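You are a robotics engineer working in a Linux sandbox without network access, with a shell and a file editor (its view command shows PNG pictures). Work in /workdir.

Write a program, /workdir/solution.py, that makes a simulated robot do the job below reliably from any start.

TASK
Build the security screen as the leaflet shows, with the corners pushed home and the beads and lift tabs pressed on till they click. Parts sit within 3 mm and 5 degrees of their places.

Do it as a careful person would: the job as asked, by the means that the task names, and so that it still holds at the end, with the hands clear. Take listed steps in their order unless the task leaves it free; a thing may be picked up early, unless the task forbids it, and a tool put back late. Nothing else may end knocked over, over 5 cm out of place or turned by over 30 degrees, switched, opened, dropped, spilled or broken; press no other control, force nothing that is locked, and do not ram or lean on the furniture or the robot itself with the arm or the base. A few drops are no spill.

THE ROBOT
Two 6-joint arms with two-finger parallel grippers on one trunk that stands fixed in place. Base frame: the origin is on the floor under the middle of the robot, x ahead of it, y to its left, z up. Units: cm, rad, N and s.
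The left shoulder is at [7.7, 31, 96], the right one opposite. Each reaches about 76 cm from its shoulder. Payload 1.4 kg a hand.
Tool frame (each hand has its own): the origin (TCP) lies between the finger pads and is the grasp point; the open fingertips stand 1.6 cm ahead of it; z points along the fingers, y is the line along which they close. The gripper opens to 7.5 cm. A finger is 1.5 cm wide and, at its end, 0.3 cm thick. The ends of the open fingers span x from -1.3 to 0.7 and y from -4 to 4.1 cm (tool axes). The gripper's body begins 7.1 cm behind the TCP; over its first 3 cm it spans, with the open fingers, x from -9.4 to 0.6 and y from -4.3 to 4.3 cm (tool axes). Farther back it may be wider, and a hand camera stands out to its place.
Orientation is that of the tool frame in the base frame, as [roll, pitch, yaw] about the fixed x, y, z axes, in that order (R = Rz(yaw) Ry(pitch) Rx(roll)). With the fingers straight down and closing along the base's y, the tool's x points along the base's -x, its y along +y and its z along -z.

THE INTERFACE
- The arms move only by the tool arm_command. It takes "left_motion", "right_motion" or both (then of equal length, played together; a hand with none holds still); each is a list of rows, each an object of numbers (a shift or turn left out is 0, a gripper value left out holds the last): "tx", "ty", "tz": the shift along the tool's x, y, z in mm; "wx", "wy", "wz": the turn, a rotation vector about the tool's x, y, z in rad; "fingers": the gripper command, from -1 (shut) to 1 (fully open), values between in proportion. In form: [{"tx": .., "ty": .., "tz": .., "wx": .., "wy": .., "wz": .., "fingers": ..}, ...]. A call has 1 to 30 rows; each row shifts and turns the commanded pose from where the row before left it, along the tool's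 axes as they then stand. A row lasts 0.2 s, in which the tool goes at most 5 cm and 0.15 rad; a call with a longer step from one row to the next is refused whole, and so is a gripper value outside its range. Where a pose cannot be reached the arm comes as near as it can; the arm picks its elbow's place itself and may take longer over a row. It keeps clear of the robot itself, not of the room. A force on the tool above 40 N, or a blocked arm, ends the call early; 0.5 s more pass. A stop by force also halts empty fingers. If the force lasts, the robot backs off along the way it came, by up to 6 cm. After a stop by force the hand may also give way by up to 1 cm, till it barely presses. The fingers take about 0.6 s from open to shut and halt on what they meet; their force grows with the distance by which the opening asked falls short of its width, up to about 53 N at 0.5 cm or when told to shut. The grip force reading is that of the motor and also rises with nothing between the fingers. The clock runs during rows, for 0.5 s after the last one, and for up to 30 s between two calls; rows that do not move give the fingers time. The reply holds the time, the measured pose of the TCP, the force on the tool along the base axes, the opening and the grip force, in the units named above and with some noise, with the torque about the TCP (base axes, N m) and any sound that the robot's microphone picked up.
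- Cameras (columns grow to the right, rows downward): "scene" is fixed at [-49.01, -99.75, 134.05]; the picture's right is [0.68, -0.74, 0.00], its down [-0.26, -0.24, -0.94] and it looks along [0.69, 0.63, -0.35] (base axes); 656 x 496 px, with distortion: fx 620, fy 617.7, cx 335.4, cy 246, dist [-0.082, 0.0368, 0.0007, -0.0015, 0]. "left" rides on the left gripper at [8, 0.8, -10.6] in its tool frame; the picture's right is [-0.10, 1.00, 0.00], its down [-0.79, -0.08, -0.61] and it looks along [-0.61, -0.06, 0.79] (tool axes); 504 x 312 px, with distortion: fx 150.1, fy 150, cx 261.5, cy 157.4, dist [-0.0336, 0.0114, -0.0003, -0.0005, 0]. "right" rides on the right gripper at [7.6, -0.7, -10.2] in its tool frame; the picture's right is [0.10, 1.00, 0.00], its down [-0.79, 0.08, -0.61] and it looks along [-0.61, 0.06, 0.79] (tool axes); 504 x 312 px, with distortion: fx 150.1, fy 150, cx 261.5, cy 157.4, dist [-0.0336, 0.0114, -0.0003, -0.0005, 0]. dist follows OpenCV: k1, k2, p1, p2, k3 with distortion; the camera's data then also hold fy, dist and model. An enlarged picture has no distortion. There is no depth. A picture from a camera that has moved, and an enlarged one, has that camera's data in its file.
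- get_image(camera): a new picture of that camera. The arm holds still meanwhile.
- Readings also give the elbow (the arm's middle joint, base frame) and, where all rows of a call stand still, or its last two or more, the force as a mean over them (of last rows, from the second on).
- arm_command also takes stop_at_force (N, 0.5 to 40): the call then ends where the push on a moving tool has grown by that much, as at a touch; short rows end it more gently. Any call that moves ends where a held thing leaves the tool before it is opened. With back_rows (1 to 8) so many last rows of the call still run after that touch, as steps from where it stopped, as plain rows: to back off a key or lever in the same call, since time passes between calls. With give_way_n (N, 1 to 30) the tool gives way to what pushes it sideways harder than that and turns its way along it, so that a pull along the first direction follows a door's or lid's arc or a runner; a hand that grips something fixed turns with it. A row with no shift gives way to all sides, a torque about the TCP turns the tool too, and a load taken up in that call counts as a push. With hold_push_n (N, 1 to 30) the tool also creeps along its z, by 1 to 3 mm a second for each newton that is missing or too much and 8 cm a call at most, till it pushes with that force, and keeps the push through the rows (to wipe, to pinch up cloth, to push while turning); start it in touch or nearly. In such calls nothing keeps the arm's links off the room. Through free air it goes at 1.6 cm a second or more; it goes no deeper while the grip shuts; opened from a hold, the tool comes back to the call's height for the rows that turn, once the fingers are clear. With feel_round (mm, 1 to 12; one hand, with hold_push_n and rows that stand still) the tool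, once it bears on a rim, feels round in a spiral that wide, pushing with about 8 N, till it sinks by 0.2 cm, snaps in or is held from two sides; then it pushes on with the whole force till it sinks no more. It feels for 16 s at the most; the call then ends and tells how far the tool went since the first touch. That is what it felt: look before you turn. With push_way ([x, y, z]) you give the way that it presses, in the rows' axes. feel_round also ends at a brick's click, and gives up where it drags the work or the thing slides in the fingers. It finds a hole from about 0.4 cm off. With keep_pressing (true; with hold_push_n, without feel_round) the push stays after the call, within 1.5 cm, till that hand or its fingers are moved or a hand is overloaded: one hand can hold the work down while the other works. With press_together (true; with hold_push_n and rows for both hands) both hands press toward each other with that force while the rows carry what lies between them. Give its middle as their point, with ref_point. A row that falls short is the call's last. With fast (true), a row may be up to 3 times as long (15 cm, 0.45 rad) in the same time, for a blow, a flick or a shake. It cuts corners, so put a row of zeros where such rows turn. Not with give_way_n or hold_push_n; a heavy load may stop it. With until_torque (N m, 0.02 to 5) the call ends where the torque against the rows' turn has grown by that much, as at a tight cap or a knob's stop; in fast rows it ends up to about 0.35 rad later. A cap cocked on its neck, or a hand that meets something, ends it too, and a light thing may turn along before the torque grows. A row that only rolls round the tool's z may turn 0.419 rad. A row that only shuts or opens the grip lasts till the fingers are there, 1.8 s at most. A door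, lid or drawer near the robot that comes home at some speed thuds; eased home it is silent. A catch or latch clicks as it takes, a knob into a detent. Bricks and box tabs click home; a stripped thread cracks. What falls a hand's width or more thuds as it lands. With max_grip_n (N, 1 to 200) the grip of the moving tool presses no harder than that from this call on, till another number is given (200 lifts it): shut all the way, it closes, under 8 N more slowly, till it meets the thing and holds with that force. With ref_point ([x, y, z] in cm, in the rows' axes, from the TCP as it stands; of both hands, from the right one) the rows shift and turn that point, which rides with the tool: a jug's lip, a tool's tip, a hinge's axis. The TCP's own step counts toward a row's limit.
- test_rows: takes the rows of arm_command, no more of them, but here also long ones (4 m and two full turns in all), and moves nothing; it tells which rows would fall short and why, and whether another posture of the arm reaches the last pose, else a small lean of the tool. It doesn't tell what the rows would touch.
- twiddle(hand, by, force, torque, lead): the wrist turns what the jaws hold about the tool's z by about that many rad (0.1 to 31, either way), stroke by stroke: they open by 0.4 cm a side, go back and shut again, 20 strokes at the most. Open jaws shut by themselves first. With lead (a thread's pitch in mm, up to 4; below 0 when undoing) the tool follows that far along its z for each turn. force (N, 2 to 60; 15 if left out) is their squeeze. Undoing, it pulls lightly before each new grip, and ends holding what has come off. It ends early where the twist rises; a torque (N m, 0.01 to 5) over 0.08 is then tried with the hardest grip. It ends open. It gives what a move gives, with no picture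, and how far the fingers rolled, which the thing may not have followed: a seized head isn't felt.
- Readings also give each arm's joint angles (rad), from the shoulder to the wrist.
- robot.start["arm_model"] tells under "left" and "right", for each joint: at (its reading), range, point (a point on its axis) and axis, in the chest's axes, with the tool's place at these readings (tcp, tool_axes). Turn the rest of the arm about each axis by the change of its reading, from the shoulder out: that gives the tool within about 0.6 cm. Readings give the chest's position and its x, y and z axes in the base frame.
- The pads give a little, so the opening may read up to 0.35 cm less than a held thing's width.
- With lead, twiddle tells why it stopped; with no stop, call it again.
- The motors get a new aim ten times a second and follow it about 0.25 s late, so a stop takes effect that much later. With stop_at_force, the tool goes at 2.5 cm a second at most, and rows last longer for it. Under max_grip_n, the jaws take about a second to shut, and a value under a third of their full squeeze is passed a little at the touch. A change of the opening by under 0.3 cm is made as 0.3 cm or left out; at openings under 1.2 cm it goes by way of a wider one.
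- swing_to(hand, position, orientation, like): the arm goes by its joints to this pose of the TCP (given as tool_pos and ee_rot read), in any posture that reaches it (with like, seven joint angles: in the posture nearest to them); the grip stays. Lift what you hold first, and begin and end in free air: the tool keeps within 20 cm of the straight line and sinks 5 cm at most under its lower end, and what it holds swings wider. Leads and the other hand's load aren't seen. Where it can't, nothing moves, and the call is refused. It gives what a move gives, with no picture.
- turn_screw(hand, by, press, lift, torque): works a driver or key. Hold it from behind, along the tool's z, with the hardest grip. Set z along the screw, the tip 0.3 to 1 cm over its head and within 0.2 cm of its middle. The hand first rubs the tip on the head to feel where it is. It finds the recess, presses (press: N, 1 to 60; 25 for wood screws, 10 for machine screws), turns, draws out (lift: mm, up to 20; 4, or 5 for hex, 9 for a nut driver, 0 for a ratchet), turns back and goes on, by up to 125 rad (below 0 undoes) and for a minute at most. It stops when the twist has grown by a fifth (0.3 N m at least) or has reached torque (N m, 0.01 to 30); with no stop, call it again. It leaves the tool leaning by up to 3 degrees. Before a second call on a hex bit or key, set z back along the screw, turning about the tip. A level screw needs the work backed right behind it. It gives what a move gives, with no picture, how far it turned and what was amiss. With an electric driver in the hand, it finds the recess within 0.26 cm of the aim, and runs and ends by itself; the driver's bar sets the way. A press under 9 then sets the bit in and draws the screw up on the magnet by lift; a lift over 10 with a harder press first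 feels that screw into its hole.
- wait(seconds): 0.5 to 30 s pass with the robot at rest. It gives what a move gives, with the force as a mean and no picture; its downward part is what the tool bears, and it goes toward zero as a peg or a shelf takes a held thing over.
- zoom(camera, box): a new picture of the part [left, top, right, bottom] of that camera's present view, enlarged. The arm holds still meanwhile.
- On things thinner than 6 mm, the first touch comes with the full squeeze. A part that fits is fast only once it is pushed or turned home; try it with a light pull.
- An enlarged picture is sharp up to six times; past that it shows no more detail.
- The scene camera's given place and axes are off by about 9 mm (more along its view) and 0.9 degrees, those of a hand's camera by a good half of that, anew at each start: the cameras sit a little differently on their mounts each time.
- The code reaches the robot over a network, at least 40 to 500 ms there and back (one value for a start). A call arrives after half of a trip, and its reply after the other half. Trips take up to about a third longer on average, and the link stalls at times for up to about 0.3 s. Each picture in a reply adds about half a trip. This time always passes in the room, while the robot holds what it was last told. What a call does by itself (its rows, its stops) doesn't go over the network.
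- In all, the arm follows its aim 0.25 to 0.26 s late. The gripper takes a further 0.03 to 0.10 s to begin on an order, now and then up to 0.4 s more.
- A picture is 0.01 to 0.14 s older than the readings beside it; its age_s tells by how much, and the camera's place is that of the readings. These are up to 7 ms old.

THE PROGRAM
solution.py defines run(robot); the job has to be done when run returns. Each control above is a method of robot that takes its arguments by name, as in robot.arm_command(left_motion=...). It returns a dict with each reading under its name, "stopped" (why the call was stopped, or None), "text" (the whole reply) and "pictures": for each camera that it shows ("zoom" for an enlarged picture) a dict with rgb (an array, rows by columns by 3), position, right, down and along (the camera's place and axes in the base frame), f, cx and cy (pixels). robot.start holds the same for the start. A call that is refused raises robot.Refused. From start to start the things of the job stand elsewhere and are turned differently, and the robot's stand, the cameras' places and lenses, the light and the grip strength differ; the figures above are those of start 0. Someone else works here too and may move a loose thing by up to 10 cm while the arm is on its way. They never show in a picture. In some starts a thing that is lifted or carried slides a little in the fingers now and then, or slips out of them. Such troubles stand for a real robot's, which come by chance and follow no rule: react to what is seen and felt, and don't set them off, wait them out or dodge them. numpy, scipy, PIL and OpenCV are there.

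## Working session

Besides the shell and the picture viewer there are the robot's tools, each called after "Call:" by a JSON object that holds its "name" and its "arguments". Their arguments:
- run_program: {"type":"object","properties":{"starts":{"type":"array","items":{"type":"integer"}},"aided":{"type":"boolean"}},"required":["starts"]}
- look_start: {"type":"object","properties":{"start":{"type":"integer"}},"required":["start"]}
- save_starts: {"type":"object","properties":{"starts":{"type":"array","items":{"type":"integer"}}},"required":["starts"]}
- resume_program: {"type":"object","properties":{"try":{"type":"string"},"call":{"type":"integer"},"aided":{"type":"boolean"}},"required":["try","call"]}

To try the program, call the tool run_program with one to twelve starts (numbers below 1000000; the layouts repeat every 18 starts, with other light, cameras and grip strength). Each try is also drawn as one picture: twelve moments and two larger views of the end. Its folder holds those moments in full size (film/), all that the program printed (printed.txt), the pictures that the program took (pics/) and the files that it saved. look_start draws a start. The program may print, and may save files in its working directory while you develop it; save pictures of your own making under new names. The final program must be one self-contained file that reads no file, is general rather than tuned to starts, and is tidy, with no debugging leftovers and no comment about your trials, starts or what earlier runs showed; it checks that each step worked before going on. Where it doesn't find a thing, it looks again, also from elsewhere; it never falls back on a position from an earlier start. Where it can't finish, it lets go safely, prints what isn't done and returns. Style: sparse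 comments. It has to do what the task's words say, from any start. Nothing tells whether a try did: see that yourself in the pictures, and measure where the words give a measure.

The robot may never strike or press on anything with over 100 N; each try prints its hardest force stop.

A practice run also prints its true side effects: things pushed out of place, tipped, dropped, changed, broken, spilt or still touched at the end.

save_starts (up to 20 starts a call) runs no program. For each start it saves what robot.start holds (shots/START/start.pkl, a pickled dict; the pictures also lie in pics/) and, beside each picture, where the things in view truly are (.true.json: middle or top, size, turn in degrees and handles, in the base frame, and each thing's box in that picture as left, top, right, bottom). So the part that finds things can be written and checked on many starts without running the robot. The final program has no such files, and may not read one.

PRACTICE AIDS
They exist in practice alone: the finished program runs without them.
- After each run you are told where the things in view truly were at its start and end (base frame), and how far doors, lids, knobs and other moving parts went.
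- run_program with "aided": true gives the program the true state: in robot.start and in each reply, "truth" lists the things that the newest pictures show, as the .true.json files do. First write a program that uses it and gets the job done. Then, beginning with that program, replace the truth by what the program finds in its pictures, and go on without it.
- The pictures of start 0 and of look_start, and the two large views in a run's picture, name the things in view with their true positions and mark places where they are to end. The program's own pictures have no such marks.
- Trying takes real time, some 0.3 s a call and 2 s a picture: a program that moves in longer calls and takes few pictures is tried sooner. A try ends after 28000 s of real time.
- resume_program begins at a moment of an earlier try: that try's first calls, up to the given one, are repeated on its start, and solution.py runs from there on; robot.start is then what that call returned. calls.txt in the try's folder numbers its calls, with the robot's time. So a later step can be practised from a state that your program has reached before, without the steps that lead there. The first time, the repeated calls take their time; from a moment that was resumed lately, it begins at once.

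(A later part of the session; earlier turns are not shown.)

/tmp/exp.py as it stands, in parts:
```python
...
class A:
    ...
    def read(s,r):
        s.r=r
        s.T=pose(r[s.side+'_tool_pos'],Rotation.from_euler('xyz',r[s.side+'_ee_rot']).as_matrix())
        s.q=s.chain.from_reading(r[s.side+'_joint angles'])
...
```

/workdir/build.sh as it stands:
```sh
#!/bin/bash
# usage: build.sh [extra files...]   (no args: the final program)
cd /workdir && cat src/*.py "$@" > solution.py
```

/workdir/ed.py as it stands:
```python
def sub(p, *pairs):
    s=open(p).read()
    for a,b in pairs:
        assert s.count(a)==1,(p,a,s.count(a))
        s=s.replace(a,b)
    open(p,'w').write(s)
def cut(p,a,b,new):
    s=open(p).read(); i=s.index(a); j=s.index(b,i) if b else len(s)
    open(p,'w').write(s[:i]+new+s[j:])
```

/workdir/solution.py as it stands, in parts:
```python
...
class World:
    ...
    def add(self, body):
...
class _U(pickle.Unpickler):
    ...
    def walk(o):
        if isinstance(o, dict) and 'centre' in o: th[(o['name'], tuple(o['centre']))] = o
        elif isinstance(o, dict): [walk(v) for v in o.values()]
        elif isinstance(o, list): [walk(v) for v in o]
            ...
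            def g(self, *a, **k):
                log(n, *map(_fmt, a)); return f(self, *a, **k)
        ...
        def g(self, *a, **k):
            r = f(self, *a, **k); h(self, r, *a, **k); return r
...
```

```bash
cd /workdir && cat src/m_trim.py
```

```text
# ---------------------------------------------------------------- beads and tabs

TAB_TRIES = 0.15 * np.array([(0, 0), (0, 0), (1, 0), (-1, 0), (0, 1), (0, -1)])
SQUEEZED_BEAD = 1.045  # the opening reads less on an upright bead, and more on one that lies on its side
# Where the fingers feel for a stray bead: how far inside its seat, how high, and how wide open.
SWEEPS = [(0.15, HEIGHT + 0.08, 3.0), (0.15, HEIGHT, 3.0)] + [(3.2, 0.9, 6.4)] * 3
MEETING = flat(32, -3, -20 * DEG, TOP + 15) @ pose(rotation=rot(25 * DEG * X_AXIS))  # where both hands reach a bead
QUARTER_TURN = pose((0, -0.6, 0.6), rot(-PI / 2 * X_AXIS))


def tab_grips():
    """By the fin, with the fingertips just above the foot."""
    return grips_at(Body("tab", pose(TOP * UP)), (0, 0, 0), Y_AXIS, 0.34, 1.33, tilts=TILTS[2:6])


def bead_grips(bead):
    """Those from which the camera sees both ends."""
    places = np.outer((-1, 1), bead.shape.points[:, 0].max() - np.array([8.0, 6.5])).ravel()
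    return [grip for place in places for grip in grips_at(bead, (place, 0, 0), Y_AXIS, 1.1, 0.7, 0.3 * abs(place))
            if grip.rel[0, 0] * place > 0]


class Fitter(MeshLayer):
    def take_for(self, seat, part, grips):
        """Brings a part to above the white tube beside its seat, where it shows best."""
        hand, goals = self.world.left, [raised(self.seat_of(seat), 0.6) @ flat(0, 0, turn) for turn in (0, PI)]
        goal = self.take(part, goals, grips, [hand], list(self.parts.values()))[1]
        hand.clicked = False
        self.unsettle(0.1, 0.008)
        self.bring(hand, shifted(goal, -1.6 * ("bead" in seat) * self.seat_of(seat)[:3, 1]), 2.4)
        if "tab" in seat and abs(apply(inv(part.rel), TIP * UP)[0]) > 0.8:
            raise Failed("the tab sits askew in the fingers")

    def leave(self, hand):
        """Lets go of the held part, and looks how it has come to lie."""
        part = hand.held
        hand.set_width(hand.width + 1.4)
        self.world.let_go(hand)
        hand.line(raised(hand.T), 1.2)
        self.world.forget(part)
        self.find_missing()

    def over_seat(self, seat, offset, slope=0.0):
        """The tool's pose that has the held part that far from its seat."""
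        part, goal = self.world.left.held, self.seat_of(seat) @ pose(offset, rot(-slope * Y_AXIS))
        return goal @ flat(0, 0, PI * (goal[:3, 0] @ part.T[:3, 0] < 0)) @ inv(part.rel)

    def hover(self, seat, offset, within):
        hand, part = self.world.left, self.world.left.held
        T = self.over_seat(seat, offset)
        hand.glide(T, 0.5)
        hand.settle(T, within, 4)
        self.world.doubt([part], 0.03, 0.003, lying=False)
        self.unsettle(0.03, 0.002)
        ends = apply(part.T, np.outer((-1, 1), X_AXIS) * part.shape.points[:, 0].max())
        self.world.look(hand, *[around(end, 2.5) for end in ends] if "bead" in seat else [around(part.middle, 3)])

    def roll_over(self, bead):
        """Lays down the held bead and passes it from hand to hand, which turns it on to its next face,
        the same way round each time."""
        world, left, right = self.world, self.world.left, self.world.right
        self.set_aside(left)
        self.release(left)
        end = (bead.shape.points[:, 0].max() - 2) * X_AXIS
        giving = grips_at(bead, end, Y_AXIS, 1.1, 0.25, tilts=TILTS[2:5])[:3]
        taking = grips_at(bead, -end, Y_AXIS, 1.1, 0.25, tilts=[0])[1]
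        self.take(bead, [MEETING @ QUARTER_TURN], giving, [left])
        self.bring(left, MEETING @ QUARTER_TURN, 0)
        world.place(bead, bead.T @ inv(QUARTER_TURN), left)
        self.pick(right, bead, taking, lift=0)
        left.held = None
        left.set_width(3.0)
        left.line(left.T @ pose(-4 * UP))
        self.park(left)
        self.set_aside(right)
        self.release(right)
        self.park(right)

    def lay_bead(self, seat):
        """Dips one end in, clear of the walls, slides it into its corner and lets the other end sink."""
        world, hand = self.world, self.world.left
        bead = self.spare(seat, self.seat_of(seat)[None, :3, 3])
        self.take_for(seat, bead, bead_grips(bead))
        if hand.grip_width > SQUEEZED_BEAD:
            self.roll_over(bead)
            raise Failed("the %s lay on its side" % seat)
        for offset, within in (((0, -1.6, 2.1), 0.3), ((0, 0, 1.9), 0.2), ((0, 0, 1.5), 0.15)):
            self.hover(seat, offset, within)
        along, inward = self.seat_of(seat)[:3, :2].T
        high = np.sign(hand.T[:3, 0] @ along)
        slope = high * 0.45 / bead.shape.points[:, 0].max()
        home = -0.1 if bead.name == "short bead" else 0.05
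        for x, y, z, within in ((0.3, 0.3, 1.6, 0.2), (0.25, 0.3, 0.77, 0.15), (home, -0.06, 0.7, 0.08)):
            T = self.over_seat(seat, (high * x, y, z), slope)
            if y > 0:
                hand.glide(T, 0.4)
            hand.settle(T, within, 6, onward=[-high * along, -0.08 * inward] * (y < 0))
        hand.set_width(hand.width + 0.6)
        hand.held, self.parts[seat] = None, bead
        world.place(bead, raised(self.seat_of(seat), 0.1))
        hand.line(raised(hand.T), 1.2)

    def press_bead(self, seat):
        """Presses a bead till it clicks; tells whether it is felt to lie down in the frame."""
        hand = self.world.left
        for place in (0, -6, 6):
            T = self.touch(hand, apply(self.seat_of(seat), (place, 0, 1.3)))
            if self.press_home(T):
                self.fasten(seat)
            down = hand.T[2, 3] < T[2, 3] + 0.38
            hand.line(raised(hand.T, 3))
            if self.done(seat) or not down:
                break
        return down

    def take_out(self, seat, roll):
        """Lifts a bead out of its seat, or sweeps it up off the mesh, and lays it on the table, where it shows."""
        world, hand, bead = self.world, self.world.left, self.parts[seat]
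        for inward, height, opening in SWEEPS:
            world.place(bead, self.seat_of(seat) @ pose((0, inward, 0.1)))
            grips = grips_at(bead, (0, 0, 0), Y_AXIS, 1.1, height, tilts=TILTS[2:6])
            T = bead.T @ grips[self.effort(hand, grips, bead.T).argmin()].rel
            self.travel(hand, raised(T), opening)
            self.descend(hand, T)
            lifted = False
            with suppress(Failed):
                self.close_on(hand, bead, 1.1)
                hand.line(raised(hand.T), 0.6)
                lifted = hand.width > hand.grip_width - 0.3
            if lifted:
                del self.parts[seat]
                if roll:
                    return self.roll_over(bead)
                self.set_aside(hand)
                return self.leave(hand)
            hand.held = None
            hand.line(raised(T), 1.0)
        world.place(bead, self.seat_of(seat))
        world.forget(bead)
        raise Failed("the %s is not in the frame" % seat)

    def fit_bead(self, seat):
        """A bead that lies in the frame and doesn't click is drawn to its rail; failing that, it is laid anew,
        and in the end taken to be upside down."""
        if self.done(seat):
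            return
        for attempt in range(4):
            if seat not in self.parts:
                self.square_up(0.2)
                self.lay_bead(seat)
            down = self.press_bead(seat)
            if down and not self.done(seat):
                with suppress(Failed):
                    self.view_frame()
                    self.push_in(SEATS[seat].anchor)
                self.empty(self.world.left)
                self.press_bead(seat)
            if self.done(seat):
                return
            self.take_out(seat, down and attempt > 0)
        raise Failed("the %s does not click" % seat)

    def press_home(self, T):
        """Presses down at T, harder and harder, until a click is heard."""
        hand = self.world.left
        trim = between(hand.reading_for(hand.T), hand.command) * [1, 1, 0, 1, 1, 1]
        with suppress(Failed):
            for force in (3, 8, 12, 16, 20, 24, 28):
                if not hand.clicked:
                    hand.press(nudged(T, trim), -force * UP)
                    trim += 0.3 * between(hand.T, T) * [1, 1, 0, 1, 1, 1]
        hand.press(hand.T, -0.5 * UP)
        clicked, hand.clicked = hand.clicked, False
        return clicked

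    def stand_up(self, tab):
        """Turns a tab that lies on its side or end far enough for it to fall on its foot."""
        axis = unit(np.cross(tab.T[:3, 2], UP))
        base = nudged(tab.T, np.r_[0, 0, 0, 62 * DEG * axis])
        base[2, 3] += TOP + 0.03 - apply(base, tab.shape.points)[:, 2].min()
        grips = all_grips(tab)
        poses, cost = self.free_places(tab, base)
        onward = self.effort(self.world.left, tab_grips(), [resting(tab, T) for T in poses]).min(1).clip(max=8)
        choices = []
        for hand in self.world.hands:
            now = self.usable(hand, self.fitting(tab, grips), tab.T, [tab])
            if now:
                total = cost + onward + (self.effort(hand, now, poses) + self.effort(hand, now, tab.T)).min(1)
                choices += [(total[i], i, hand, now) for i in np.argsort(total)[:40] if total[i] < np.inf]
        for _, i, hand, now in sorted(choices, key=lambda choice: choice[0]):
            grip = self.best_way(tab, hand, now, [poses[i]])[1]
            if grip:
                self.pick(hand, tab, grip)
                self.bring(hand, poses[i])
                self.lower(hand, poses[i])
                return self.leave(hand)
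        turning = [g for g in grips if -0.45 < (base @ g.rel)[2, 0] * -1 < 0.68]
        self.relay(tab, [(hand, turning) for hand in self.world.hands])

    def fit_tab(self, seat):
        hand, place = self.world.left, self.seat_of(seat)[None, :3, 3]
        if self.done(seat):
            return
        self.parts.pop(seat, None)
        for _ in range(5):
            tab = self.spare(seat, place)
            if tab.T[2, 2] > 0.9:
                break
            self.stand_up(tab)
        else:
            raise Failed("a tab does not stand up")
        self.take_for(seat, tab, tab_grips())
        for x, y in TAB_TRIES:
            for height, within in ((1.8, 0.15), (0.9, 0.06)):
                self.hover(seat, (x, y, height), within)
            hand.settle(self.over_seat(seat, (x, y, 0.65)), 0.04, 8)
            T = self.over_seat(seat, (x, y, 0.1))
            hand.glide(T, 0.2)
            if self.press_home(T):
                hand.set_width(hand.width + 1.2)
                hand.held, self.parts[seat] = None, tab
                self.fasten(seat)
                return hand.line(raised(hand.T))
            hand.line(raised(hand.T, 2.5), 0.8)
            self.unsettle(0.2, 0.01)
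            self.check_load(hand)
        raise Failed("the %s does not click" % seat)
```

```bash
cd /workdir && cat src/d_edges.py src/f_world.py
```

```text
# ---------------------------------------------------------------- matching shapes to pictures

TABLE, WHITE, GREY, BLACK, BROWN, BLUE, WOOD, MESH, PAPER, UNKNOWN = range(10)
PAINT = {"studded rail": WHITE, "top rail": WHITE, "short rail": WHITE, "corner": GREY, "short bead": BLACK,
         "black bead": BLACK, "brown bead": BROWN, "tab": BLUE, "fence": WOOD, "stand": WOOD, "mesh": MESH,
         "leaflet": PAPER, "finger": BLACK}
OPPONENT = np.array([[1 / 3, 1 / 3, 1 / 3], [1, -1, 0], [0, -1, 1]], np.float32)
NOMINAL = np.log(np.array([(70, 100, 75), (190, 190, 170), (85, 88, 85), (28, 28, 28), (110, 60, 30), (30, 65, 130),
                           (170, 125, 60), (58, 63, 62), (150, 140, 105), (70, 100, 75)]) + 8.0) @ OPPONENT.T


class Body:
    """A shape placed relative to its parent: the room (None), a hand, or a body that it is fast on."""

    def __init__(self, name, rel, shape=None, parent=None):
        self.name, self.rel, self.parent = name, rel, parent
        self.shape = shape or SHAPES[name]
        self.paint = PAINT.get(name, UNKNOWN)
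        self.slot, self.riders = None, []

    @property
    def T(self):
        return self.rel if self.parent is None else self.parent.T @ self.rel

    @property
    def fast(self):
        return isinstance(self.parent, Body)

    @property
    def group(self):
        """The body and the loose ones that go along when it is moved."""
        return [self] + self.riders

    @property
    def points(self):
        return apply(self.T, self.shape.points)

    @property
    def middle(self):
        return apply(self.T, self.shape.middle)


class Picture:
    def __init__(self, data):
        rgb = cv2.GaussianBlur(data["rgb"].astype(np.float32), (0, 0), 0.6)
        self.rgb = rgb
        self.f, self.centre = data["f"], np.array([data["cx"], data["cy"]])
        self.size = np.array(rgb.shape[1::-1])
        u, _, v = np.linalg.svd(np.c_[data["right"], data["down"], data["along"]])
        self.given = pose(data["position"], u @ v)

    def pixels(self, local):
        return local[..., :2] / np.maximum(local[..., 2:], 0.1) * self.f + self.centre

    def rays(self, pixels):
        xy = (pixels - self.centre) / self.f
        return np.concatenate([xy, np.ones(xy.shape[:-1] + (1,))], -1)

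    def shows(self, pixels, margin=0):
        return ((pixels >= margin) & (pixels <= self.size - 1 - margin)).all(-1)

    def sample(self, pixels, image=None):
        grid = pixels.reshape(len(pixels), -1, 2).astype(np.float32)
        values = cv2.remap(self.rgb if image is None else image, grid, None, cv2.INTER_LINEAR,
                           borderMode=cv2.BORDER_REPLICATE)
        return values.reshape(pixels.shape[:-1] + (-1,))

    def tones(self, rgb):
        return np.log(rgb + 8) @ OPPONENT.T


def trace(camera, rays, bodies, grow=0.0):
    """Depth and index of the first body on each ray (camera axes, unit depth); index -1 for none."""
    depth, first = np.full(len(rays), np.inf), np.full(len(rays), -1)
    for index, body in enumerate(bodies):
        seen = inv(camera) @ body.T
        eye = inv(seen)[:3, 3]
        for solid in body.shape.solids:
            local = apply(seen, solid.points)
            if local[:, 2].max() <= 0:
                continue
            near = slice(None)
            if local[:, 2].min() > 0.1:
                xy = local[:, :2] / local[:, 2:]
                spare = 2 * max(grow, 0) / local[:, 2].min()
                (x0, y0), (x1, y1) = xy.min(0) - spare, xy.max(0) + spare
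                near = np.flatnonzero((rays[:, 0] > x0) & (rays[:, 0] < x1) & (rays[:, 1] > y0) & (rays[:, 1] < y1))
                if not len(near):
                    continue
            entry = solid.entry(eye, rays[near] @ seen[:3, :3], grow)
            first[near] = np.where(entry < depth[near], index, first[near])
            depth[near] = np.minimum(entry, depth[near])
    return depth, first


def segments(picture, camera, bodies, length=14):
    """The bodies' edges cut into pieces of about that many pixels: ends (body, camera axes), body and edge."""
    own, local, owner, edge = [], [], [], []
    for index, body in enumerate(bodies):
        seen = inv(camera) @ body.T
        edges = body.shape.edges
        ends = apply(seen, edges)
        span = norm(edges[:, 1] - edges[:, 0]) * picture.f / np.maximum(ends[..., 2].mean(1), 8)
        span = np.minimum(span, norm(np.diff(picture.pixels(ends), axis=1)[:, 0]))
        count = np.ceil(span / length).astype(int)
        which = np.repeat(np.arange(len(edges)), count)
        step = np.arange(len(which)) - (np.cumsum(count) - count)[which]
        share = (step[:, None] + [0.1, 0.9]) / count[which, None]
        own.append(edges[which, :1] + share[..., None] * (edges[which, 1:] - edges[which, :1]))
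        local.append(apply(seen, own[-1]))
        owner.append(np.full(len(which), index))
        edge.append(which + 200 * index)
    return [np.concatenate(column) for column in (own, local, owner, edge)]


class Matches:
    """The pieces of edge that a picture should show, and the places across them where it does show one."""

    def __init__(self, picture, camera, bodies, screens):
        self.picture, self.bodies = picture, bodies
        own, local, owner, edge = segments(picture, camera, bodies)
        pixels = picture.pixels(local)
        length = norm(pixels[:, 1] - pixels[:, 0])
        keep = np.flatnonzero((local[..., 2] > 3).all(1) & picture.shows(pixels, 3).all(1) & (length > 3))
        depth, _ = trace(camera, picture.rays(pixels[keep]).reshape(-1, 3), bodies + screens, -0.01)
        keep = keep[(depth.reshape(-1, 2) > local[keep, :, 2]).all(1)]
        normal = unit((pixels[keep, 1] - pixels[keep, 0])[:, ::-1] * [1, -1])
        beside = pixels[keep].mean(1)[:, None] + normal[:, None] * np.array([[-1.5], [1.5]])
        _, first = trace(camera, picture.rays(beside).reshape(-1, 3), bodies + screens)
        paints = np.array([b.paint for b in bodies + screens] + [TABLE])[first].reshape(-1, 2)
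        known = (paints != UNKNOWN).all(1)
        keep, self.normal, self.paints = keep[known], normal[known], paints[known]
        self.point, self.owner, self.ends = own[keep].mean(1), owner[keep], pixels[keep]
        lattice = (self.paints == MESH).any(1) & (picture.f > 10 * local[keep, 0, 2])
        self.outline = (self.paints[:, 0] != self.paints[:, 1]) & ~lattice
        self.weight = np.minimum(length[keep] / 11, 1) / (1 + np.bincount(edge[keep])[edge[keep]] / 4)
        self.place = self.trust = np.zeros((len(keep), 1))

    def search(self, reach):
        if not len(self.point):
            return self
        offsets = np.arange(-reach - 3, reach + 4)
        line = self.ends[:, :1] + np.linspace(0, 1, 7)[:, None] * (self.ends[:, 1:] - self.ends[:, :1])
        profile = self.picture.sample(line[:, :, None] + offsets[:, None] * self.normal[:, None, None]).mean(1)
        slope = norm(profile[:, 2:] - profile[:, :-2]) / 2
        before, peak, after = slope[:, 1:-3], slope[:, 2:-2], slope[:, 3:-1]
        shift = np.clip((before - after) / np.minimum(2 * (before + after - 2 * peak), -1e-6), -0.5, 0.5)
        tones = self.picture.tones(profile)
        change = (tones[:, 5:-1] - tones[:, 1:-5]) * [1, 2, 2]
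        strength = norm(change) ** 2
        trust = ((peak >= before) & (peak > after)) * strength / (strength + 0.04)
        expected = (NOMINAL[self.paints[:, 1]] - NOMINAL[self.paints[:, 0]]) * [1, 2, 2]
        agree = np.clip(0.3 + (unit(change) * unit(expected)[:, None]).sum(-1), 0.01, 1)
        trust *= np.where(self.outline[:, None], agree, 0.3)
        best = np.argsort(-trust, axis=1)[:, :5]
        self.trust = np.take_along_axis(trust, best, 1)
        middle = (self.ends.mean(1) * self.normal).sum(1)
        self.place = np.take_along_axis(offsets[3:-3] + shift, best, 1) + middle[:, None]
        return self

    def project(self, camera):
        """Updates the points' places in the base frame, the pixels gained per cm there, and the pixels off."""
        poses = np.array([b.T for b in self.bodies])[self.owner]
        self.world = np.einsum("nij,nj->ni", poses[:, :3, :3], self.point) + poses[:, :3, 3]
        local = apply(inv(camera), self.world)
        self.off = self.place - (self.picture.pixels(local) * self.normal).sum(1)[:, None]
        gain = np.c_[self.normal, -(self.normal * local[:, :2]).sum(1) / local[:, 2]] * self.picture.f / local[:, 2:]
        self.gain = gain @ camera[:3, :3].T
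        self.floor = np.hypot(0.9, 0.025 * norm(gain))
        return self

    def twist_gain(self, T):
        return np.c_[self.gain, np.cross(self.world - T[:3, 3], self.gain)]

    def residuals(self, blur):
        """Pixels off, and the support (0 to 1) that the picture gives to each piece within that blur."""
        chance = self.trust * np.exp(-0.5 * (self.off / blur[:, None]) ** 2)
        chance *= (self.outline | (blur < 2.5 * self.floor))[:, None]
        total = chance.sum(1)
        return (chance * self.off).sum(1) / (total + 1e-9), total / (total + 0.1)


# ---------------------------------------------------------------- what is known about the bench

def resting(body, T, level=TOP):
    """The pose in which a body let go at T comes to lie at that level."""
    axis = np.argmax(abs(T[2, :3]))
    up = T[:3, axis] * np.sign(T[2, axis])
    R = rot(unit(np.cross(up, UP)) * np.arccos(min(up[2], 1))) @ T[:3, :3]
    position = apply(T, body.shape.middle) - R @ body.shape.middle
    return pose((*position[:2], level - (body.shape.points @ R[2]).min()), R)


class World:
    """One Gaussian estimate of both arms' errors and of every body's pose, corrected by each picture."""

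    def __init__(self, robot):
        self.robot = robot
        self.hands = self.left, self.right = Hand(robot, "left"), Hand(robot, "right")
        size = len(ARM_SPREAD)
        self.left.slot, self.right.slot = slice(0, size), slice(size, 2 * size)
        # In the middle posture the joints' offsets turn the tool, but don't shift it.
        spread = np.diag(ARM_SPREAD)
        spread[BASE, OFFSET] = -self.left.chain.jacobian(MID_POSTURE)[:3] * ARM_SPREAD[OFFSET]
        self.cov = np.kron(np.eye(2), spread @ spread.T)
        self.bodies = []
        self.pictures = []
        self.leads = []

    def other(self, hand):
        return self.right if hand is self.left else self.left

    def named(self, *names):
        return [b for b in self.bodies if b.name in names]

    def add(self, body):
        taken = {b.slot.start for b in self.bodies}
        start = next(index for index in itertools.count(self.right.slot.stop, 6) if index not in taken)
        body.slot = slice(start, start + 6)
        self.cov = np.pad(self.cov, (0, max(0, start + 6 - len(self.cov))))
        self.place(body, body.T)
        self.bodies.append(body)
        return body

    def spot(self, hand, bodies, shift, turn):
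        """Adds bodies that were placed by way of that hand's camera, and so share its errors."""
        for body in bodies:
            self.add(body)
        ray = bodies[0].T[:3, 3] - hand.camera[:3, 3]
        twist, link = np.diag([0, 0, 0, 0, 0, 1.0]), np.eye(len(self.cov))
        twist[:3] = (np.eye(3) - np.outer(ray, UP) / ray[2]) @ np.c_[np.eye(3), np.cross(np.eye(3), bodies[0].T[:3, 3]).T]
        twist = twist @ hand.sensitivity()[1]
        for body in bodies:
            link[body.slot, hand.slot] = np.kron(np.eye(2), body.T[:3, :3].T) @ twist
        self.cov = link @ self.cov @ link.T
        self.doubt(bodies, shift, turn)

    def forget(self, body):
        self.bodies.remove(body)
        self.leads.append((body.paint, body.middle))

    def doubt(self, bodies, shift, turn, lying=True):
        """Allows for the bodies having moved as one. Lying bodies can only slide and spin."""
        spread = np.diag([shift, shift, 0, 0, 0, turn] if lying else [shift] * 3 + [turn] * 3)
        centre = bodies[0].parent.T[:3, 3] if bodies[0].parent else np.mean([b.middle for b in bodies], axis=0)
        effect = np.zeros((len(self.cov), 6))
        for body in bodies:
            lever = np.eye(6)
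            lever[:3, 3:] = np.cross(np.eye(3), body.T[:3, 3] - centre).T
            effect[body.slot] = np.kron(np.eye(2), body.T[:3, :3].T) @ lever @ spread
        self.cov += effect @ effect.T

    def loosen(self, bodies, shift, turn):
        """Allows for loosely joined bodies having moved, together and each for itself."""
        for some in [bodies] + [[body] for body in bodies]:
            self.doubt(some, shift, turn)

    def tie(self, bodies, measure, wanted, spread):
        """Takes in that a measure of those bodies' poses has the wanted values, within that spread."""
        value = measure()
        J = np.zeros((len(value), len(self.cov)))
        for body in bodies:
            kept = body.rel
            for index, step in enumerate(1e-4 * np.eye(6), body.slot.start):
                body.rel = kept @ nudged(np.eye(4), step)
                J[:, index] = (measure() - value) / 1e-4
            body.rel = kept
        gain = self.cov @ J.T @ np.linalg.inv(J @ self.cov @ J.T + np.diag(spread) ** 2)
        self.cov -= gain @ J @ self.cov
        self.correct(self.state(), gain @ (wanted - value))

    def state(self):
        return [h.error.copy() for h in self.hands], [b.rel for b in self.bodies]

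    def correct(self, state, step):
        for hand, error in zip(self.hands, state[0]):
            hand.error = error + step[hand.slot]
            hand.update()
        for body, place in zip(self.bodies, state[1]):
            body.rel = place @ nudged(np.eye(4), step[body.slot])

    def saved(self):
        return self.bodies[:], self.state(), self.cov.copy()

    def restore(self, saved):
        self.bodies, self.cov = saved[0][:], saved[2].copy()
        self.correct(saved[1], np.zeros(len(self.cov)))

    def place(self, body, T, parent=None):
        body.rel, body.parent = T if parent is None else inv(parent.T) @ T, parent
        self.cov[body.slot], self.cov[:, body.slot] = 0, 0

    def hold(self, hand, body):
        hand.held = body
        for member in body.group:
            self.place(member, member.T, hand)
        self.loosen(body.group, 0.09, 0.015)

    def let_go(self, hand, level=TOP):
        body, hand.held = hand.held, None
        for member in body.group:
            self.place(member, resting(member, member.T, level))
        self.loosen(body.group, 0.15, 0.02)
        body.riders = []

    def screens(self, hand):
        other = self.other(hand)
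        return hand.covers + other.covers + [hand.palm, other.palm, other.boom]

    def shoot(self, hand, points=None, most=3.6):
        """A picture from the hand's camera, enlarged to show those points."""
        lens = self.robot.start["pictures"][hand.side]
        size = np.array(lens["rgb"].shape[1::-1], float)
        low, high = np.zeros(2), size
        if points is not None:
            local = apply(inv(hand.camera), points)
            xy = local[:, :2] / np.maximum(local[:, 2:], 1)
            square = np.minimum((xy ** 2).sum(1, keepdims=True), 3)
            bent = xy * (1 + lens["dist"][0] * square + lens["dist"][1] * square ** 2)
            pixels = np.clip(bent * lens["f"] + [lens["cx"], lens["cy"]], 0, size)
            span = size * np.clip(((np.ptp(pixels, axis=0) + 24) / size).max(), 1 / most, 1)
            low = np.clip((pixels.min(0) + pixels.max(0) - span) / 2, 0, size - span)
            high = low + span
        return self.zoom(hand, np.r_[low, high])

    def zoom(self, hand, corners):
        reply = self.robot.zoom(camera=hand.side, box=[int(round(v)) for v in corners])
        return Picture(reply["pictures"]["zoom"])

    def look(self, hand, *subjects, wide=True):
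        hand.calm()
        self.pictures = [self.shoot(hand, points) for points in [None] * wide + list(subjects)]
        if self.bodies:
            self.fit(hand, self.pictures)

    def age(self):
        """The arms' unexplained slack fades as they move."""
        for hand in self.hands:
            keep = np.exp(-norm(hand.q - hand.looked_from) / 0.5)
            index = np.arange(len(self.cov))[hand.slot][SLACK]
            self.cov[index] *= keep
            self.cov[:, index] *= keep
            self.cov[index, index] += (1.02 - keep ** 2) * ARM_SPREAD[SLACK] ** 2
            hand.error[SLACK] *= keep
            hand.looked_from = hand.q
            hand.update()

    def jacobian(self, hand, matches, sensitivity):
        J = np.zeros((len(matches.point), len(self.cov)))
        J[:, hand.slot] = -matches.twist_gain(ORIGIN) @ sensitivity[hand][1]
        for index in np.unique(matches.owner):
            body, rows = matches.bodies[index], matches.owner == index
            body = body.parent if body.fast else body
            if body.slot:
                J[rows, body.slot] = matches.twist_gain(body.T)[rows] @ np.kron(np.eye(2), body.T[:3, :3])
            if body.parent:
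                J[rows, body.parent.slot] += matches.twist_gain(ORIGIN)[rows] @ sensitivity[body.parent][0]
        return J

    def fit(self, hand, pictures, bodies=None, screens=None):
        self.age()
        bodies = self.bodies if bodies is None else bodies
        screens = self.screens(hand) if screens is None else screens
        state = self.state()
        sensitivity = {h: h.sensitivity() for h in self.hands if h is hand or h.held}
        step, identity = np.zeros(len(self.cov)), np.eye(len(self.cov))
        for stage in ((1.3, 1.0, 0.8, 0.6), (0.45, 0.33, 0.25, 0.18), (0.12, 0.06, 0, 0)):
            found = []
            for picture in pictures:
                matches = Matches(picture, hand.camera, bodies, screens).project(hand.camera)
                J = self.jacobian(hand, matches, sensitivity)
                spread = np.clip(np.sqrt(np.abs((J @ self.cov * J).sum(1))), 2, 25)
                found.append((matches.search(int(min(2.2 * stage[0] * spread.max(initial=0), 45)) + 4), J, spread))
            for share in stage:
                H, g = np.zeros_like(self.cov), np.zeros(len(self.cov))
                for matches, J, spread in found:
                    blur = np.maximum(matches.project(hand.camera).floor, share * spread)
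                    off, support = matches.residuals(blur)
                    weight = support * matches.weight / blur ** 2 * (2 if share else 1)
                    H += J.T @ (J * weight[:, None])
                    g += J.T @ (weight * off)
                step = self.cov @ np.linalg.solve(identity + H @ self.cov, g + H @ step)
                self.correct(state, step)
        cov = np.linalg.solve(identity + self.cov @ H, self.cov)
        self.cov = (cov + cov.T) / 2

    def agreement(self, hand, pictures, bodies):
        """How far (0 to 1) the pictures bear out the bodies' edges in the worst direction, how much edge they
        should show, and the weight of the evidence."""
        screens = [b for b in self.bodies if b not in bodies] + self.screens(hand)
        seen, borne, amount, evidence = np.zeros((3, 3)), np.zeros((3, 3)), 0.0, 0.0
        centre = pose(np.mean([b.middle for b in bodies], axis=0))
        size = max(norm(b.points - centre[:3, 3]).max() for b in bodies)
        for picture in pictures:
            matches = Matches(picture, hand.camera, bodies, screens).search(5).project(hand.camera)
            support = matches.residuals(matches.floor)[1]
            J = matches.twist_gain(centre)[:, [0, 1, 5]] / norm(matches.gain)[:, None] * [1, 1, 2 / size]
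            weight = matches.weight * (matches.outline | (support > 0.5))
            seen += J.T @ (J * weight[:, None])
            borne += J.T @ (J * (weight * support)[:, None])
            amount += weight.sum()
            evidence += matches.weight @ (support - 0.15 - 0.25 * matches.outline)
        mean = np.trace(borne) / (np.trace(seen) + 1e-6)
        worst = np.linalg.eigvals(np.linalg.solve(seen + 0.5 * np.eye(3), borne + 0.5 * mean * np.eye(3))).real.min()
        return worst, amount, evidence

    def strays(self, hand):
        """The bodies of which the last wide picture shows little where it should show their outline."""
        matches = Matches(self.pictures[0], hand.camera, self.bodies, self.screens(hand) + [ROBOT])
        support = matches.search(5).project(hand.camera).residuals(np.hypot(matches.floor, 0.2 * norm(matches.gain)))[1]
        weight = matches.weight * matches.outline * (unit(hand.camera[:3, 3] - matches.world)[:, 2] > 0.55)
        shown, due = (np.bincount(matches.owner, weight * share, len(self.bodies)) for share in (support, 1))
        return [body for body, some, most in zip(self.bodies, shown, due) if some < 0.35 * most - 0.6]

    def refit(self, hand, bodies, spread, lying):
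        """Fits the last pictures again with more freedom for those bodies, and keeps the better result."""
        saved, before = self.saved(), self.agreement(hand, self.pictures, bodies)[2]
        self.doubt(bodies, spread, spread / 6, lying)
        self.fit(hand, self.pictures)
        if self.agreement(hand, self.pictures, bodies)[2] < before:
            self.restore(saved)

    def calibrate_camera(self, hand):
        """Finds the camera's place on the hand from the outline of the fingers."""
        for width, most in ((3.0, 1.0), (3.0, 2.0), (5.0, 3.6), (OPEN, 3.6)):
            if abs(hand.width - width) > 0.3:
                hand.set_width(width)
            fingers = [Body("finger", cover.rel, FINGERS[s], hand) for s, cover in zip((-1, 1), hand.covers)]
            cuff = Body("cuff", np.eye(4), Shape(box((-10, 1), (-8, 8), (-9, -3.2), False)), hand)
            self.pictures = [self.shoot(hand, apply(hand.T, [(0, 0, 0)]), most)]
            self.fit(hand, self.pictures, fingers, [cuff])
```

```bash
cd /workdir && cat src/j_find.py src/n_job.py
```

```text
# ---------------------------------------------------------------- finding things

KIT = {"studded rail": 1, "top rail": 1, "short rail": 2, "corner": 4, "short bead": 2, "black bead": 1,
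       "brown bead": 1, "tab": 2, "fence": 1, "stand": 1, "mesh": 1}
CELL, PLAN = 0.25, (272, 576)
CELLS = grid((16, 84, CELL), (-72, 72, CELL), TOP + 1).reshape(*PLAN, 3)
# Each paint's tone against the table's, how thin a patch of it may be (cells), and what it may be part of.
PATCHES = [((0, 0, 0), 0, ()),
           ((0.82, 0.21, 0.13), 4, ("top rail", "short rail")),
           ((0.25, 0.17, 0.19), 4, ("corner",)),
           ((0.3, 0.46, -0.16), 3, ("fence", "stand", "brown bead")),
           ((-0.48, 0.16, 0.16), 3, ("short bead", "black bead")),
           ((-0.03, -0.2, 0.6), 3, ("tab",))]
SHADOW = (-0.62, 0.06, -0.01)
TAB_LIES = [np.eye(4), pose((0, 1, 0.8), rot((PI / 2, 0, 0))), pose((-1, 0, 1.4), rot((0, PI / 2, 0)))]
LONGER = {"short rail": [("top rail", -3.5), ("top rail", 3.5)], "short bead": [("black bead", -2.3), ("black bead", 2.3)]}
IN_STAND = pose((0, 0.1, 8.95), rot((PI / 2, 0, 0)))
# From where the left hand looks the table over: position, heading, tilt. The right hand mirrors them.
LOOKOUTS = [((30, 30, 96), 0, 0), ((38, 45, 96), 0.9, 0.1), ((52, 40, 99), 0.5, 0.55), ((47, 30, 96.5), 0, 0.25),
            ((45, 32, 96), -1.5, 0.1), ((48, 12, 99), -0.2, 0.5), ((38, 8, 96), -0.9, 0.1), ((30, 15, 96), -0.3, -0.05)]


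def at_level(eye, points, level):
    """Where the lines of sight through those points cross that level."""
    return eye + (points - eye) * ((level - eye[2]) / (points[..., 2:] - eye[2]))


class Chart:
    """A picture redrawn as a plan of the table, with each cell's tone against that of the table round it."""

    def __init__(self, picture, camera, screens):
        self.camera, self.local = camera, apply(inv(camera), CELLS)
        pixels = picture.pixels(self.local)
        seen = (self.local[..., 2] > 3) & picture.shows(pixels, 1) & (unit(camera[:3, 3] - CELLS)[..., 2] > 0.55)
        seen[seen] = trace(camera, picture.rays(pixels[seen]), screens)[0] > self.local[seen, 2]
        tones = picture.tones(picture.sample(pixels))
        green = seen & (tones[..., 1] < -0.1) & (tones[..., 2] > -0.45)
        table = np.median(tones[green], axis=0) if green.any() else NOMINAL[TABLE]
        for lightness in (0, 3, 3):
            weight = (seen * np.exp(-norm((tones - table) * [lightness, 12, 10]) ** 2) + 1e-6)[::4, ::4, None]
            means = cv2.GaussianBlur(np.dstack([tones[::4, ::4] * weight, weight]), (0, 0), 3)
            table = cv2.resize(means[..., :3] / means[..., 3:], PLAN[::-1])
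        self.seen, self.tones = seen, tones - table

    def patches(self, known, shadows):
        """Each new patch of one paint: what it may be, its cells in camera axes, and whether all of it is in view."""
        tones = [tone for tone, _, _ in PATCHES] + [SHADOW] * shadows
        kinds = np.argmin([norm((self.tones - tone) * [0.35, 1, 1]) for tone in tones], axis=0)
        kinds *= self.seen
        kinds[kinds > 0] *= trace(self.camera, (self.local / self.local[..., 2:])[kinds > 0], known, 0.15)[1] < 0
        rim = ndimage.binary_dilation(~self.seen)
        for kind, (_, thin, names) in enumerate(PATCHES[1:], 1):
            labels = ndimage.label(ndimage.binary_opening(kinds == kind, np.ones((thin, thin))))[0]
            for label, part in enumerate(ndimage.find_objects(labels), 1):
                cells = labels[part] == label
                if 2.5 < cells.sum() * CELL ** 2 < 150:
                    yield names, self.local[part][cells], not rim[part][cells].any()

    def leaflet(self):
        """The pose that best puts paper inside the leaflet's lower edge and corners, and table outside them."""
        paper = np.where(self.seen, np.clip((self.tones[..., 1] - 0.13) * 15, -1, 1), 0)
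        inner = np.vstack([grid((1, 2), (-20, 21, 2)), grid((0.5, 3, 0.25), (-20, 21, 40))])
        outer = np.vstack([grid((-2, -1), (-20, 21, 2)), grid((0, 2.5, 0.25), (-23.5, 24, 47))])
        places, best = grid((55, 80), (-30, 31), TOP), (0.5, None)
        for yaw in np.arange(-0.3, 0.31, 0.04):
            dots = places[:, None] + np.vstack([inner, outer]) @ rot(yaw * UP).T
            index = ((dots - CELLS[0, 0])[..., :2] / CELL).astype(int).clip(0, np.array(PLAN) - 1)
            scores = (paper[index[..., 0], index[..., 1]] * np.repeat([1, -1], len(inner))).mean(1)
            if scores.max() > best[0]:
                best = scores.max(), pose(places[scores.argmax()], rot(yaw * UP))
        return best[1]


def guesses(names, patch, eye):
    """The ways in which the named things could lie so as to be seen as that patch."""
    found = []
    for name in names:
        for lie in TAB_LIES if name == "tab" else [np.eye(4)]:
            dots = apply(lie, SHAPES[name].dots)
            height = min(dots[:, 2].max(), HEIGHT + 2 * (name == "stand")) - 0.2
            cells = at_level(eye, patch[::3], TOP + height)[:, :2]
            centre = cells.mean(0)
            yaw = np.arctan2(*np.linalg.svd(cells - centre, full_matrices=False)[2][0, ::-1])
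            face = grid((-11, 11.1, 0.4), (-2.8, 4.5, 0.4))
            face = face[SHAPES[name].gap(apply(inv(lie), [face + 0.1 * UP, face + 0.8 * UP])).min(0) < 0]
            for side in (-1, 0, 1) if name == "stand" else (0,):
                shown = face[face[:, 1] * side >= 0]
                poses = [flat(*centre, yaw + turn, TOP) @ pose(-shown.mean(0) * [1, 1, 0]) for turn in np.arange(24) * PI / 12]
                gaps = [cdist(apply(T, shown)[:, :2], cells) for T in poses]
                misses = np.array([np.sqrt(np.mean(gap.min(0) ** 2) + np.mean(gap.min(1) ** 2)) for gap in gaps])
                best = (misses <= np.roll(misses, 1)) & (misses <= np.roll(misses, -1)) | (name == "tab")
                step, end = (3, 24) if name == "tab" else (1, 24 if name in RAILS + ("corner",) else 12)
                found += [(misses[i], name, poses[i] @ lie) for i in range(0, end, step) if best[i]]
    least = min(miss for miss, _, _ in found)
    found = [(name, T) for miss, name, T in found if miss < min(least + 0.2, 0.75)]
    return found + [(longer, T @ pose(end * X_AXIS)) for name, T in found for longer, end in LONGER.get(name, ())]


def shading(picture, camera, pixels, bodies, screens):
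    """How uneven in tone the faces of the bodies and the table are, and what share of the first is not table."""
    rays = picture.rays(pixels)
    depth, first = trace(camera, rays, bodies + screens)
    tones, own = picture.tones(picture.rgb[pixels[:, 1], pixels[:, 0]]) * [1, 1.5, 1.5], first == 0
    if own.sum() < 20 or (first < 0).sum() < 20:
        return 1, 0
    hits = apply(inv(bodies[0].T) @ camera, rays[own] * (depth[own, None] - 0.02))
    faces = np.where(first < 0, 6, 7)
    faces[own] = bodies[0].shape.gap(hits[:, None] + 0.01 * np.vstack([np.eye(3), -np.eye(3)])).argmax(1)
    spread = sum(norm(tones[faces == face] - np.median(tones[faces == face], axis=0)).sum() for face in set(faces))
    return spread / len(pixels), (norm((tones[own] - np.median(tones[first < 0], axis=0)) * [0.4, 1, 1]) > 0.17).mean()


Trial = namedtuple("Trial", "merit score filled body world")


class Finder(Handler):
    def missing(self):
        return [name for name, count in KIT.items() if len(self.world.named(name)) < count]

    def plausible(self, body):
        """The fence runs across in front of the robot, and the kit is on the same table."""
        if body.name == "fence":
            return abs(body.T[1, 0]) > 0.9 and abs(body.middle[1]) < 30
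        return body.name == "leaflet" or body.parent or not self.world.named("fence") or self.on_table(body.middle, 4)

    def survey(self):
        """Looks the table over from above everything that may stand on it."""
        for hand in self.world.hands:
            self.world.calibrate_camera(hand)
            self.park(hand)
        for hand in self.world.hands:
            for (x, y, z), heading, tilt in LOOKOUTS:
                self.travel(hand, pose((x, y * hand.out, z), facing(heading * hand.out, tilt)))
                for body in self.world.bodies:
                    self.world.doubt([body], 0.15, 0.01)
                self.scan(hand)
            self.park(hand)

    def find_missing(self):
        """Follows up the leads on what is missing, and then searches the whole table."""
        world, visits = self.world, []
        while wanted := {PAINT[name] for name in self.missing()}:
            if len(visits) == 30:
                raise Failed("the %s can't be found" % self.missing()[0])
            leads = np.reshape([spot for paint, spot in world.leads if paint in wanted], (-1, 3))
            if world.named("fence"):
                leads = leads[self.on_table(leads)]
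            spots = np.vstack([leads, grid((36, 61, 24), (-45, 46, 30), TOP)])
            promise = (cdist(spots, leads) < 6) @ (0.97 ** np.arange(len(leads))[::-1]) + 0.1
            spot = spots[np.argmax(promise * 0.25 ** sum(norm(spots - visited) < 8 for visited, _ in visits))]
            eyes = [eye for visited, eye in visits if norm(spot - visited) < 8]
            hand = world.left if spot[1] > (0, -20, 20)[len(eyes) % 3] else world.right
            self.vantage(hand, np.vstack([leads[norm(leads - spot) < 10], around(spot, 12)]), eyes)
            self.scan(hand, len(eyes) % 2 == 0)
            visits.append((spot, hand.camera[:3, 3]))
        world.leads = []

    def scan(self, hand, shadows=False):
        """Looks for things that are not known yet, with or without telling shadows from black things."""
        world = self.world
        self.inspect(hand, [])
        wide = world.pictures[0]
        chart = Chart(wide, hand.camera, world.screens(hand) + [ROBOT] + world.named("mesh", "leaflet"))
        if not world.named("leaflet") and (T := chart.leaflet()) is not None:
            self.identify(hand, wide, [("leaflet", T)])
        for names, local, whole in chart.patches(world.bodies, shadows):
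            patch, eye = apply(hand.camera, local), hand.camera[:3, 3]
            wanted = {name.replace("studded", "top") for name in self.missing()} & set(names)
            if not wanted or (trace(hand.camera, local / local[:, 2:], world.bodies, 0.5)[1] < 0).mean() < 0.6:
                continue
            count = len(world.bodies)
            if whole and (world.named("stand") or "short bead" not in names) and (options := guesses(names, patch, eye)):
                self.identify(hand, world.shoot(hand, np.vstack([patch, around(patch.mean(0), 6)]), 4), options)
            world.leads += [(paint, patch.mean(0)) for paint in {PAINT[name] for name in wanted}]
            for body in world.bodies[count:]:
                world.leads = [lead for lead in world.leads if body.shape.gap(apply(inv(body.T), lead[1])) > 2]
            world.bodies = list(filter(self.plausible, world.bodies))

    def identify(self, hand, picture, options):
        """Fits each option to the picture, and takes the best in if the picture leaves no doubt about it."""
        world, trials, before, wanted = self.world, [], self.world.saved(), self.missing() + ["leaflet"]
        screens, world.pictures = world.bodies + world.screens(hand), [picture]
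        corners = picture.pixels(np.vstack([apply(inv(hand.camera) @ T, SHAPES[name].points) for name, T in options]))
        region = cv2.fillConvexPoly(np.zeros(picture.rgb.shape[:2], np.uint8), cv2.convexHull(corners.astype(np.int32)), 1)
        pixels = np.argwhere(cv2.dilate(region, np.ones((15, 15))))[:, ::-1]
        pixels = self.random.permutation(pixels)[:2500]
        for name, T in options:
            bodies = [Body(name, T)] + [Body("mesh", T @ IN_STAND)] * (name == "stand")
            world.spot(hand, bodies, 0.3 + 0.6 * (name in FIXTURES), 0.2 if name in ("corner", "tab") else 0.02)
            if bodies[1:]:
                world.doubt(bodies[1:], 0.2, 0.02, lying=False)
            world.fit(hand, [picture], bodies, screens)
            if name in RAILS + BEADS and world.agreement(hand, [picture], bodies)[0] < 0.6:
                world.refit(hand, bodies, 0.8, True)
            score, _, evidence = world.agreement(hand, [picture], bodies)
            blotch, filled = shading(picture, hand.camera, pixels, bodies, screens)
            trials.append(Trial(score * evidence / blotch ** 3, score, filled, bodies[0], world.saved()))
            world.restore(before)
        best = max(trials, key=lambda trial: trial.merit)
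        body = best.body
        rival = max([t.merit for t in trials if cdist(t.body.points, body.points).min(1).max() > 0.5], default=0)
        world.restore(best.world)
        if body.name == "top rail":
            studs = self.studs(hand, picture, body)
            body.name = "studded rail" if studs > 0.2 else "top rail" if studs < 0.08 else None
            body.shape = SHAPES[body.name or "top rail"]
        score, filled = (0.28, 0.95) if body.name == "leaflet" else (0.55, 0.8)
        if not (best.score > score and best.filled > filled and best.merit > 1.6 * rival and body.name in wanted):
            world.restore(before)

    def studs(self, hand, picture, rail):
        """How much more the top of a long rail is spotted where the studs would be than elsewhere."""
        spots = grid((-9, 10, 3), (0, 1), HEIGHT + 0.1)[:, None] + grid((-0.6, 0.61, 0.1), (-0.4, 0.41, 0.1))
        light = picture.tones(picture.sample(picture.pixels(apply(inv(hand.camera) @ rail.T, spots))))[..., 0]
        spotted = np.ptp(light.reshape(7, 13, 9), axis=1).max(1)
        return spotted[[1, 5]].mean() - np.median(spotted)


# ---------------------------------------------------------------- the job

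class Job(Fitter):
    def review(self):
        """Tells from where the parts lie which seats are taken."""
        self.parts = {}
        for seat, (name, _, anchor) in SEATS.items():
            for body in self.world.named(name):
                if seat not in self.parts and body not in self.parts.values() and anchor in [None, *self.parts]:
                    self.parts[seat], body.riders = body, []
                    if not self.seated(seat):
                        del self.parts[seat]
                    elif body.fast:
                        self.fasten(seat)

    def seated(self, seat):
        """Whether a part is in its seat, or lined up in front of it."""
        part, anchor = self.parts[seat], SEATS[seat].anchor
        for joint in {(seat, anchor), (anchor, seat)} & set(JOINTS):
            return self.engaged(joint) or (abs(self.play(*joint) - (RUN_UP, 0, 0)) < (1.2, 0.8, 0.15)).all()
        turns = FLIPS if seat == "mesh" else [flat(0, 0, turn) for turn in (0, PI * (seat not in SIDES))]
        misses = np.array([between(self.seat_of(seat), part.T @ turn) for turn in turns]).reshape(-1, 2, 3)
        return (norm(misses) < (8 if seat in SIDES else 1.5, 0.3)).all(1).any()

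    def recover(self):
        for hand in self.world.hands:
            self.empty(hand)
        if not self.world.right.held:
            with suppress(Failed):
                self.park(self.world.right)
        self.find_missing()
        self.review()
        if self.parts and not self.world.right.held:
            self.view_frame(0.5)
            self.review()

    def steps(self):
        return [(self.lay_rail, "bottom rail"), *[(self.fit_corner, seat) for seat in CORNERS[:2]],
                (self.fit_side, "left rail"), (self.fit_side, "right rail"),
                (self.lay_rail, "top rail"), *[step for seat in CORNERS[2:] for step in ((self.draw_back,), (self.fit_corner, seat))],
                (self.fit_top,), (self.square_up,), (self.lay_mesh,), (self.seat_mesh,), (self.square_up,),
                *[(self.fit_bead, seat) for seat in SEATS if "bead" in seat],
                (self.fit_tab, "left tab"), (self.fit_tab, "right tab"), (self.square_up,)]

    def perform(self, step, *seat):
        self.find_missing()
        step(*seat)

    def work(self):
        """Goes through the steps; after a mishap it takes stock and goes on with what is left."""
        mishaps = Counter()
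        while sum(mishaps.values()) < 25 and max(mishaps.values(), default=0) < 8:
            step = None
            try:
                if mishaps:
                    self.recover()
                else:
                    self.survey()
                for step in self.steps():
                    self.perform(*step)
                return True
            except (Failed, LookupError, ValueError) as mishap:
                print("Taking stock, since %s." % mishap)
                mishaps[step] += 1
        return False

    def withdraw(self, hand):
        self.empty(hand)
        if hand.held:
            self.bring(hand, self.mesh_home, 6.5)
            self.lower(hand, self.mesh_home)
            hand.set_width(3.0)
            self.world.place(hand.held, self.mesh_home)
            hand.held = None
            hand.line(raised(hand.T, 13))
        self.park(hand)


def run(robot):
    cv2.setNumThreads(1)
    job = Job(World(robot))
    built = job.work()
    for hand in job.world.hands:
        with suppress(Failed):
            job.withdraw(hand)
    missing = [seat for seat in SEATS if seat not in job.parts or seat not in SIDES + CORNERS and not job.done(seat)]
    print("The screen is built." if built else "Not done: " + (", ".join(missing) or "pushing the corners home"))
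```

```bash
cd /workdir && python3 - <<'E'
exec(open('ed.py').read())
sub('src/m_trim.py',("(0.25, 0.3, 0.77, 0.15), (home, -0.06, 0.7, 0.08)","(0.25, 0.3, 0.82, 0.15), (home, -0.06, 0.75, 0.08)"),
 ("-0.45 < (base @ g.rel)[2, 0] * -1 < 0.68","-0.68 < (base @ g.rel)[2, 0] < 0.45"))
E
./build.sh && python3 - <<'E'
import ast,re,collections
s=open('/workdir/solution.py').read()
t=ast.parse(s)
names=collections.Counter(re.findall(r'[A-Za-z_][A-Za-z_0-9]*',s))
defs=set()
for n in ast.walk(t):
    if isinstance(n,(ast.FunctionDef,ast.ClassDef)): defs.add(n.name)
    if isinstance(n,ast.Name) and isinstance(n.ctx,ast.Store): defs.add(n.id)
    if isinstance(n,ast.Attribute) and isinstance(n.ctx,ast.Store): defs.add(n.attr)
    if isinstance(n,ast.alias): defs.add(n.asname or n.name)
    if isinstance(n,ast.arg): defs.add(n.arg)
print([d for d in defs if names[d]<2])
print(max(len(l) for l in s.splitlines()), len(s.splitlines()))
print([l for l in s.splitlines() if 'print(' in l or 'open(' in l or 'truth' in l])
E
sed -n 1,30p solution.py; cat tools/m3
```

```text
['wrap']
134 2679
['    def footprint(self, body, T=None):', '                and tree.query(self.footprint(b))[0].min() < margin]', '        dots = self.footprint(body, base)', '                gap = cKDTree(self.footprint(other)).query(placed[..., :2], distance_upper_bound=12)[0].min(1)', '            self.relay(body, wanted, self.footprint(body, goals[0]))', '        area = self.footprint(rail, goal)', '                print("Taking stock, since %s." % mishap)', '    print("The screen is built." if built else "Not done: " + (", ".join(missing) or "pushing the corners home"))']
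import itertools
from collections import Counter, namedtuple
from contextlib import suppress

import cv2
import numpy as np
from scipy import ndimage
from scipy.spatial import ConvexHull, cKDTree
from scipy.spatial.distance import cdist
from scipy.spatial.transform import Rotation

PI = np.pi
DEG = PI / 180
UP = np.array([0.0, 0.0, 1.0])
ORIGIN = np.eye(4)


# ---------------------------------------------------------------- poses

def rot(vector):
    return cv2.Rodrigues(np.asarray(vector, float))[0]


def rotvec(matrix):
    return Rotation.from_matrix(matrix[:3, :3]).as_rotvec()


def pose(position=(0, 0, 0), rotation=None):
    T = np.eye(4)
    T[:3, 3] = position
#!/bin/bash
cd /workdir; a=(); b=(); i=0; for r in "$@"; do if ((i++%2)); then a+=($r); else b+=($r); fi; done
(timeout 570 python3 tools/m3.py "${a[@]}" 2>&1 | tail -14 > /tmp/o1 &  timeout 570 python3 tools/m3.py "${b[@]}" 2>&1 | tail -14 > /tmp/o2; wait); cat /tmp/o1 /tmp/o2 | sed -E 's/ +/ /g; s/could not be gripped where it lay/RAKE/g' | cut -c1-330
```

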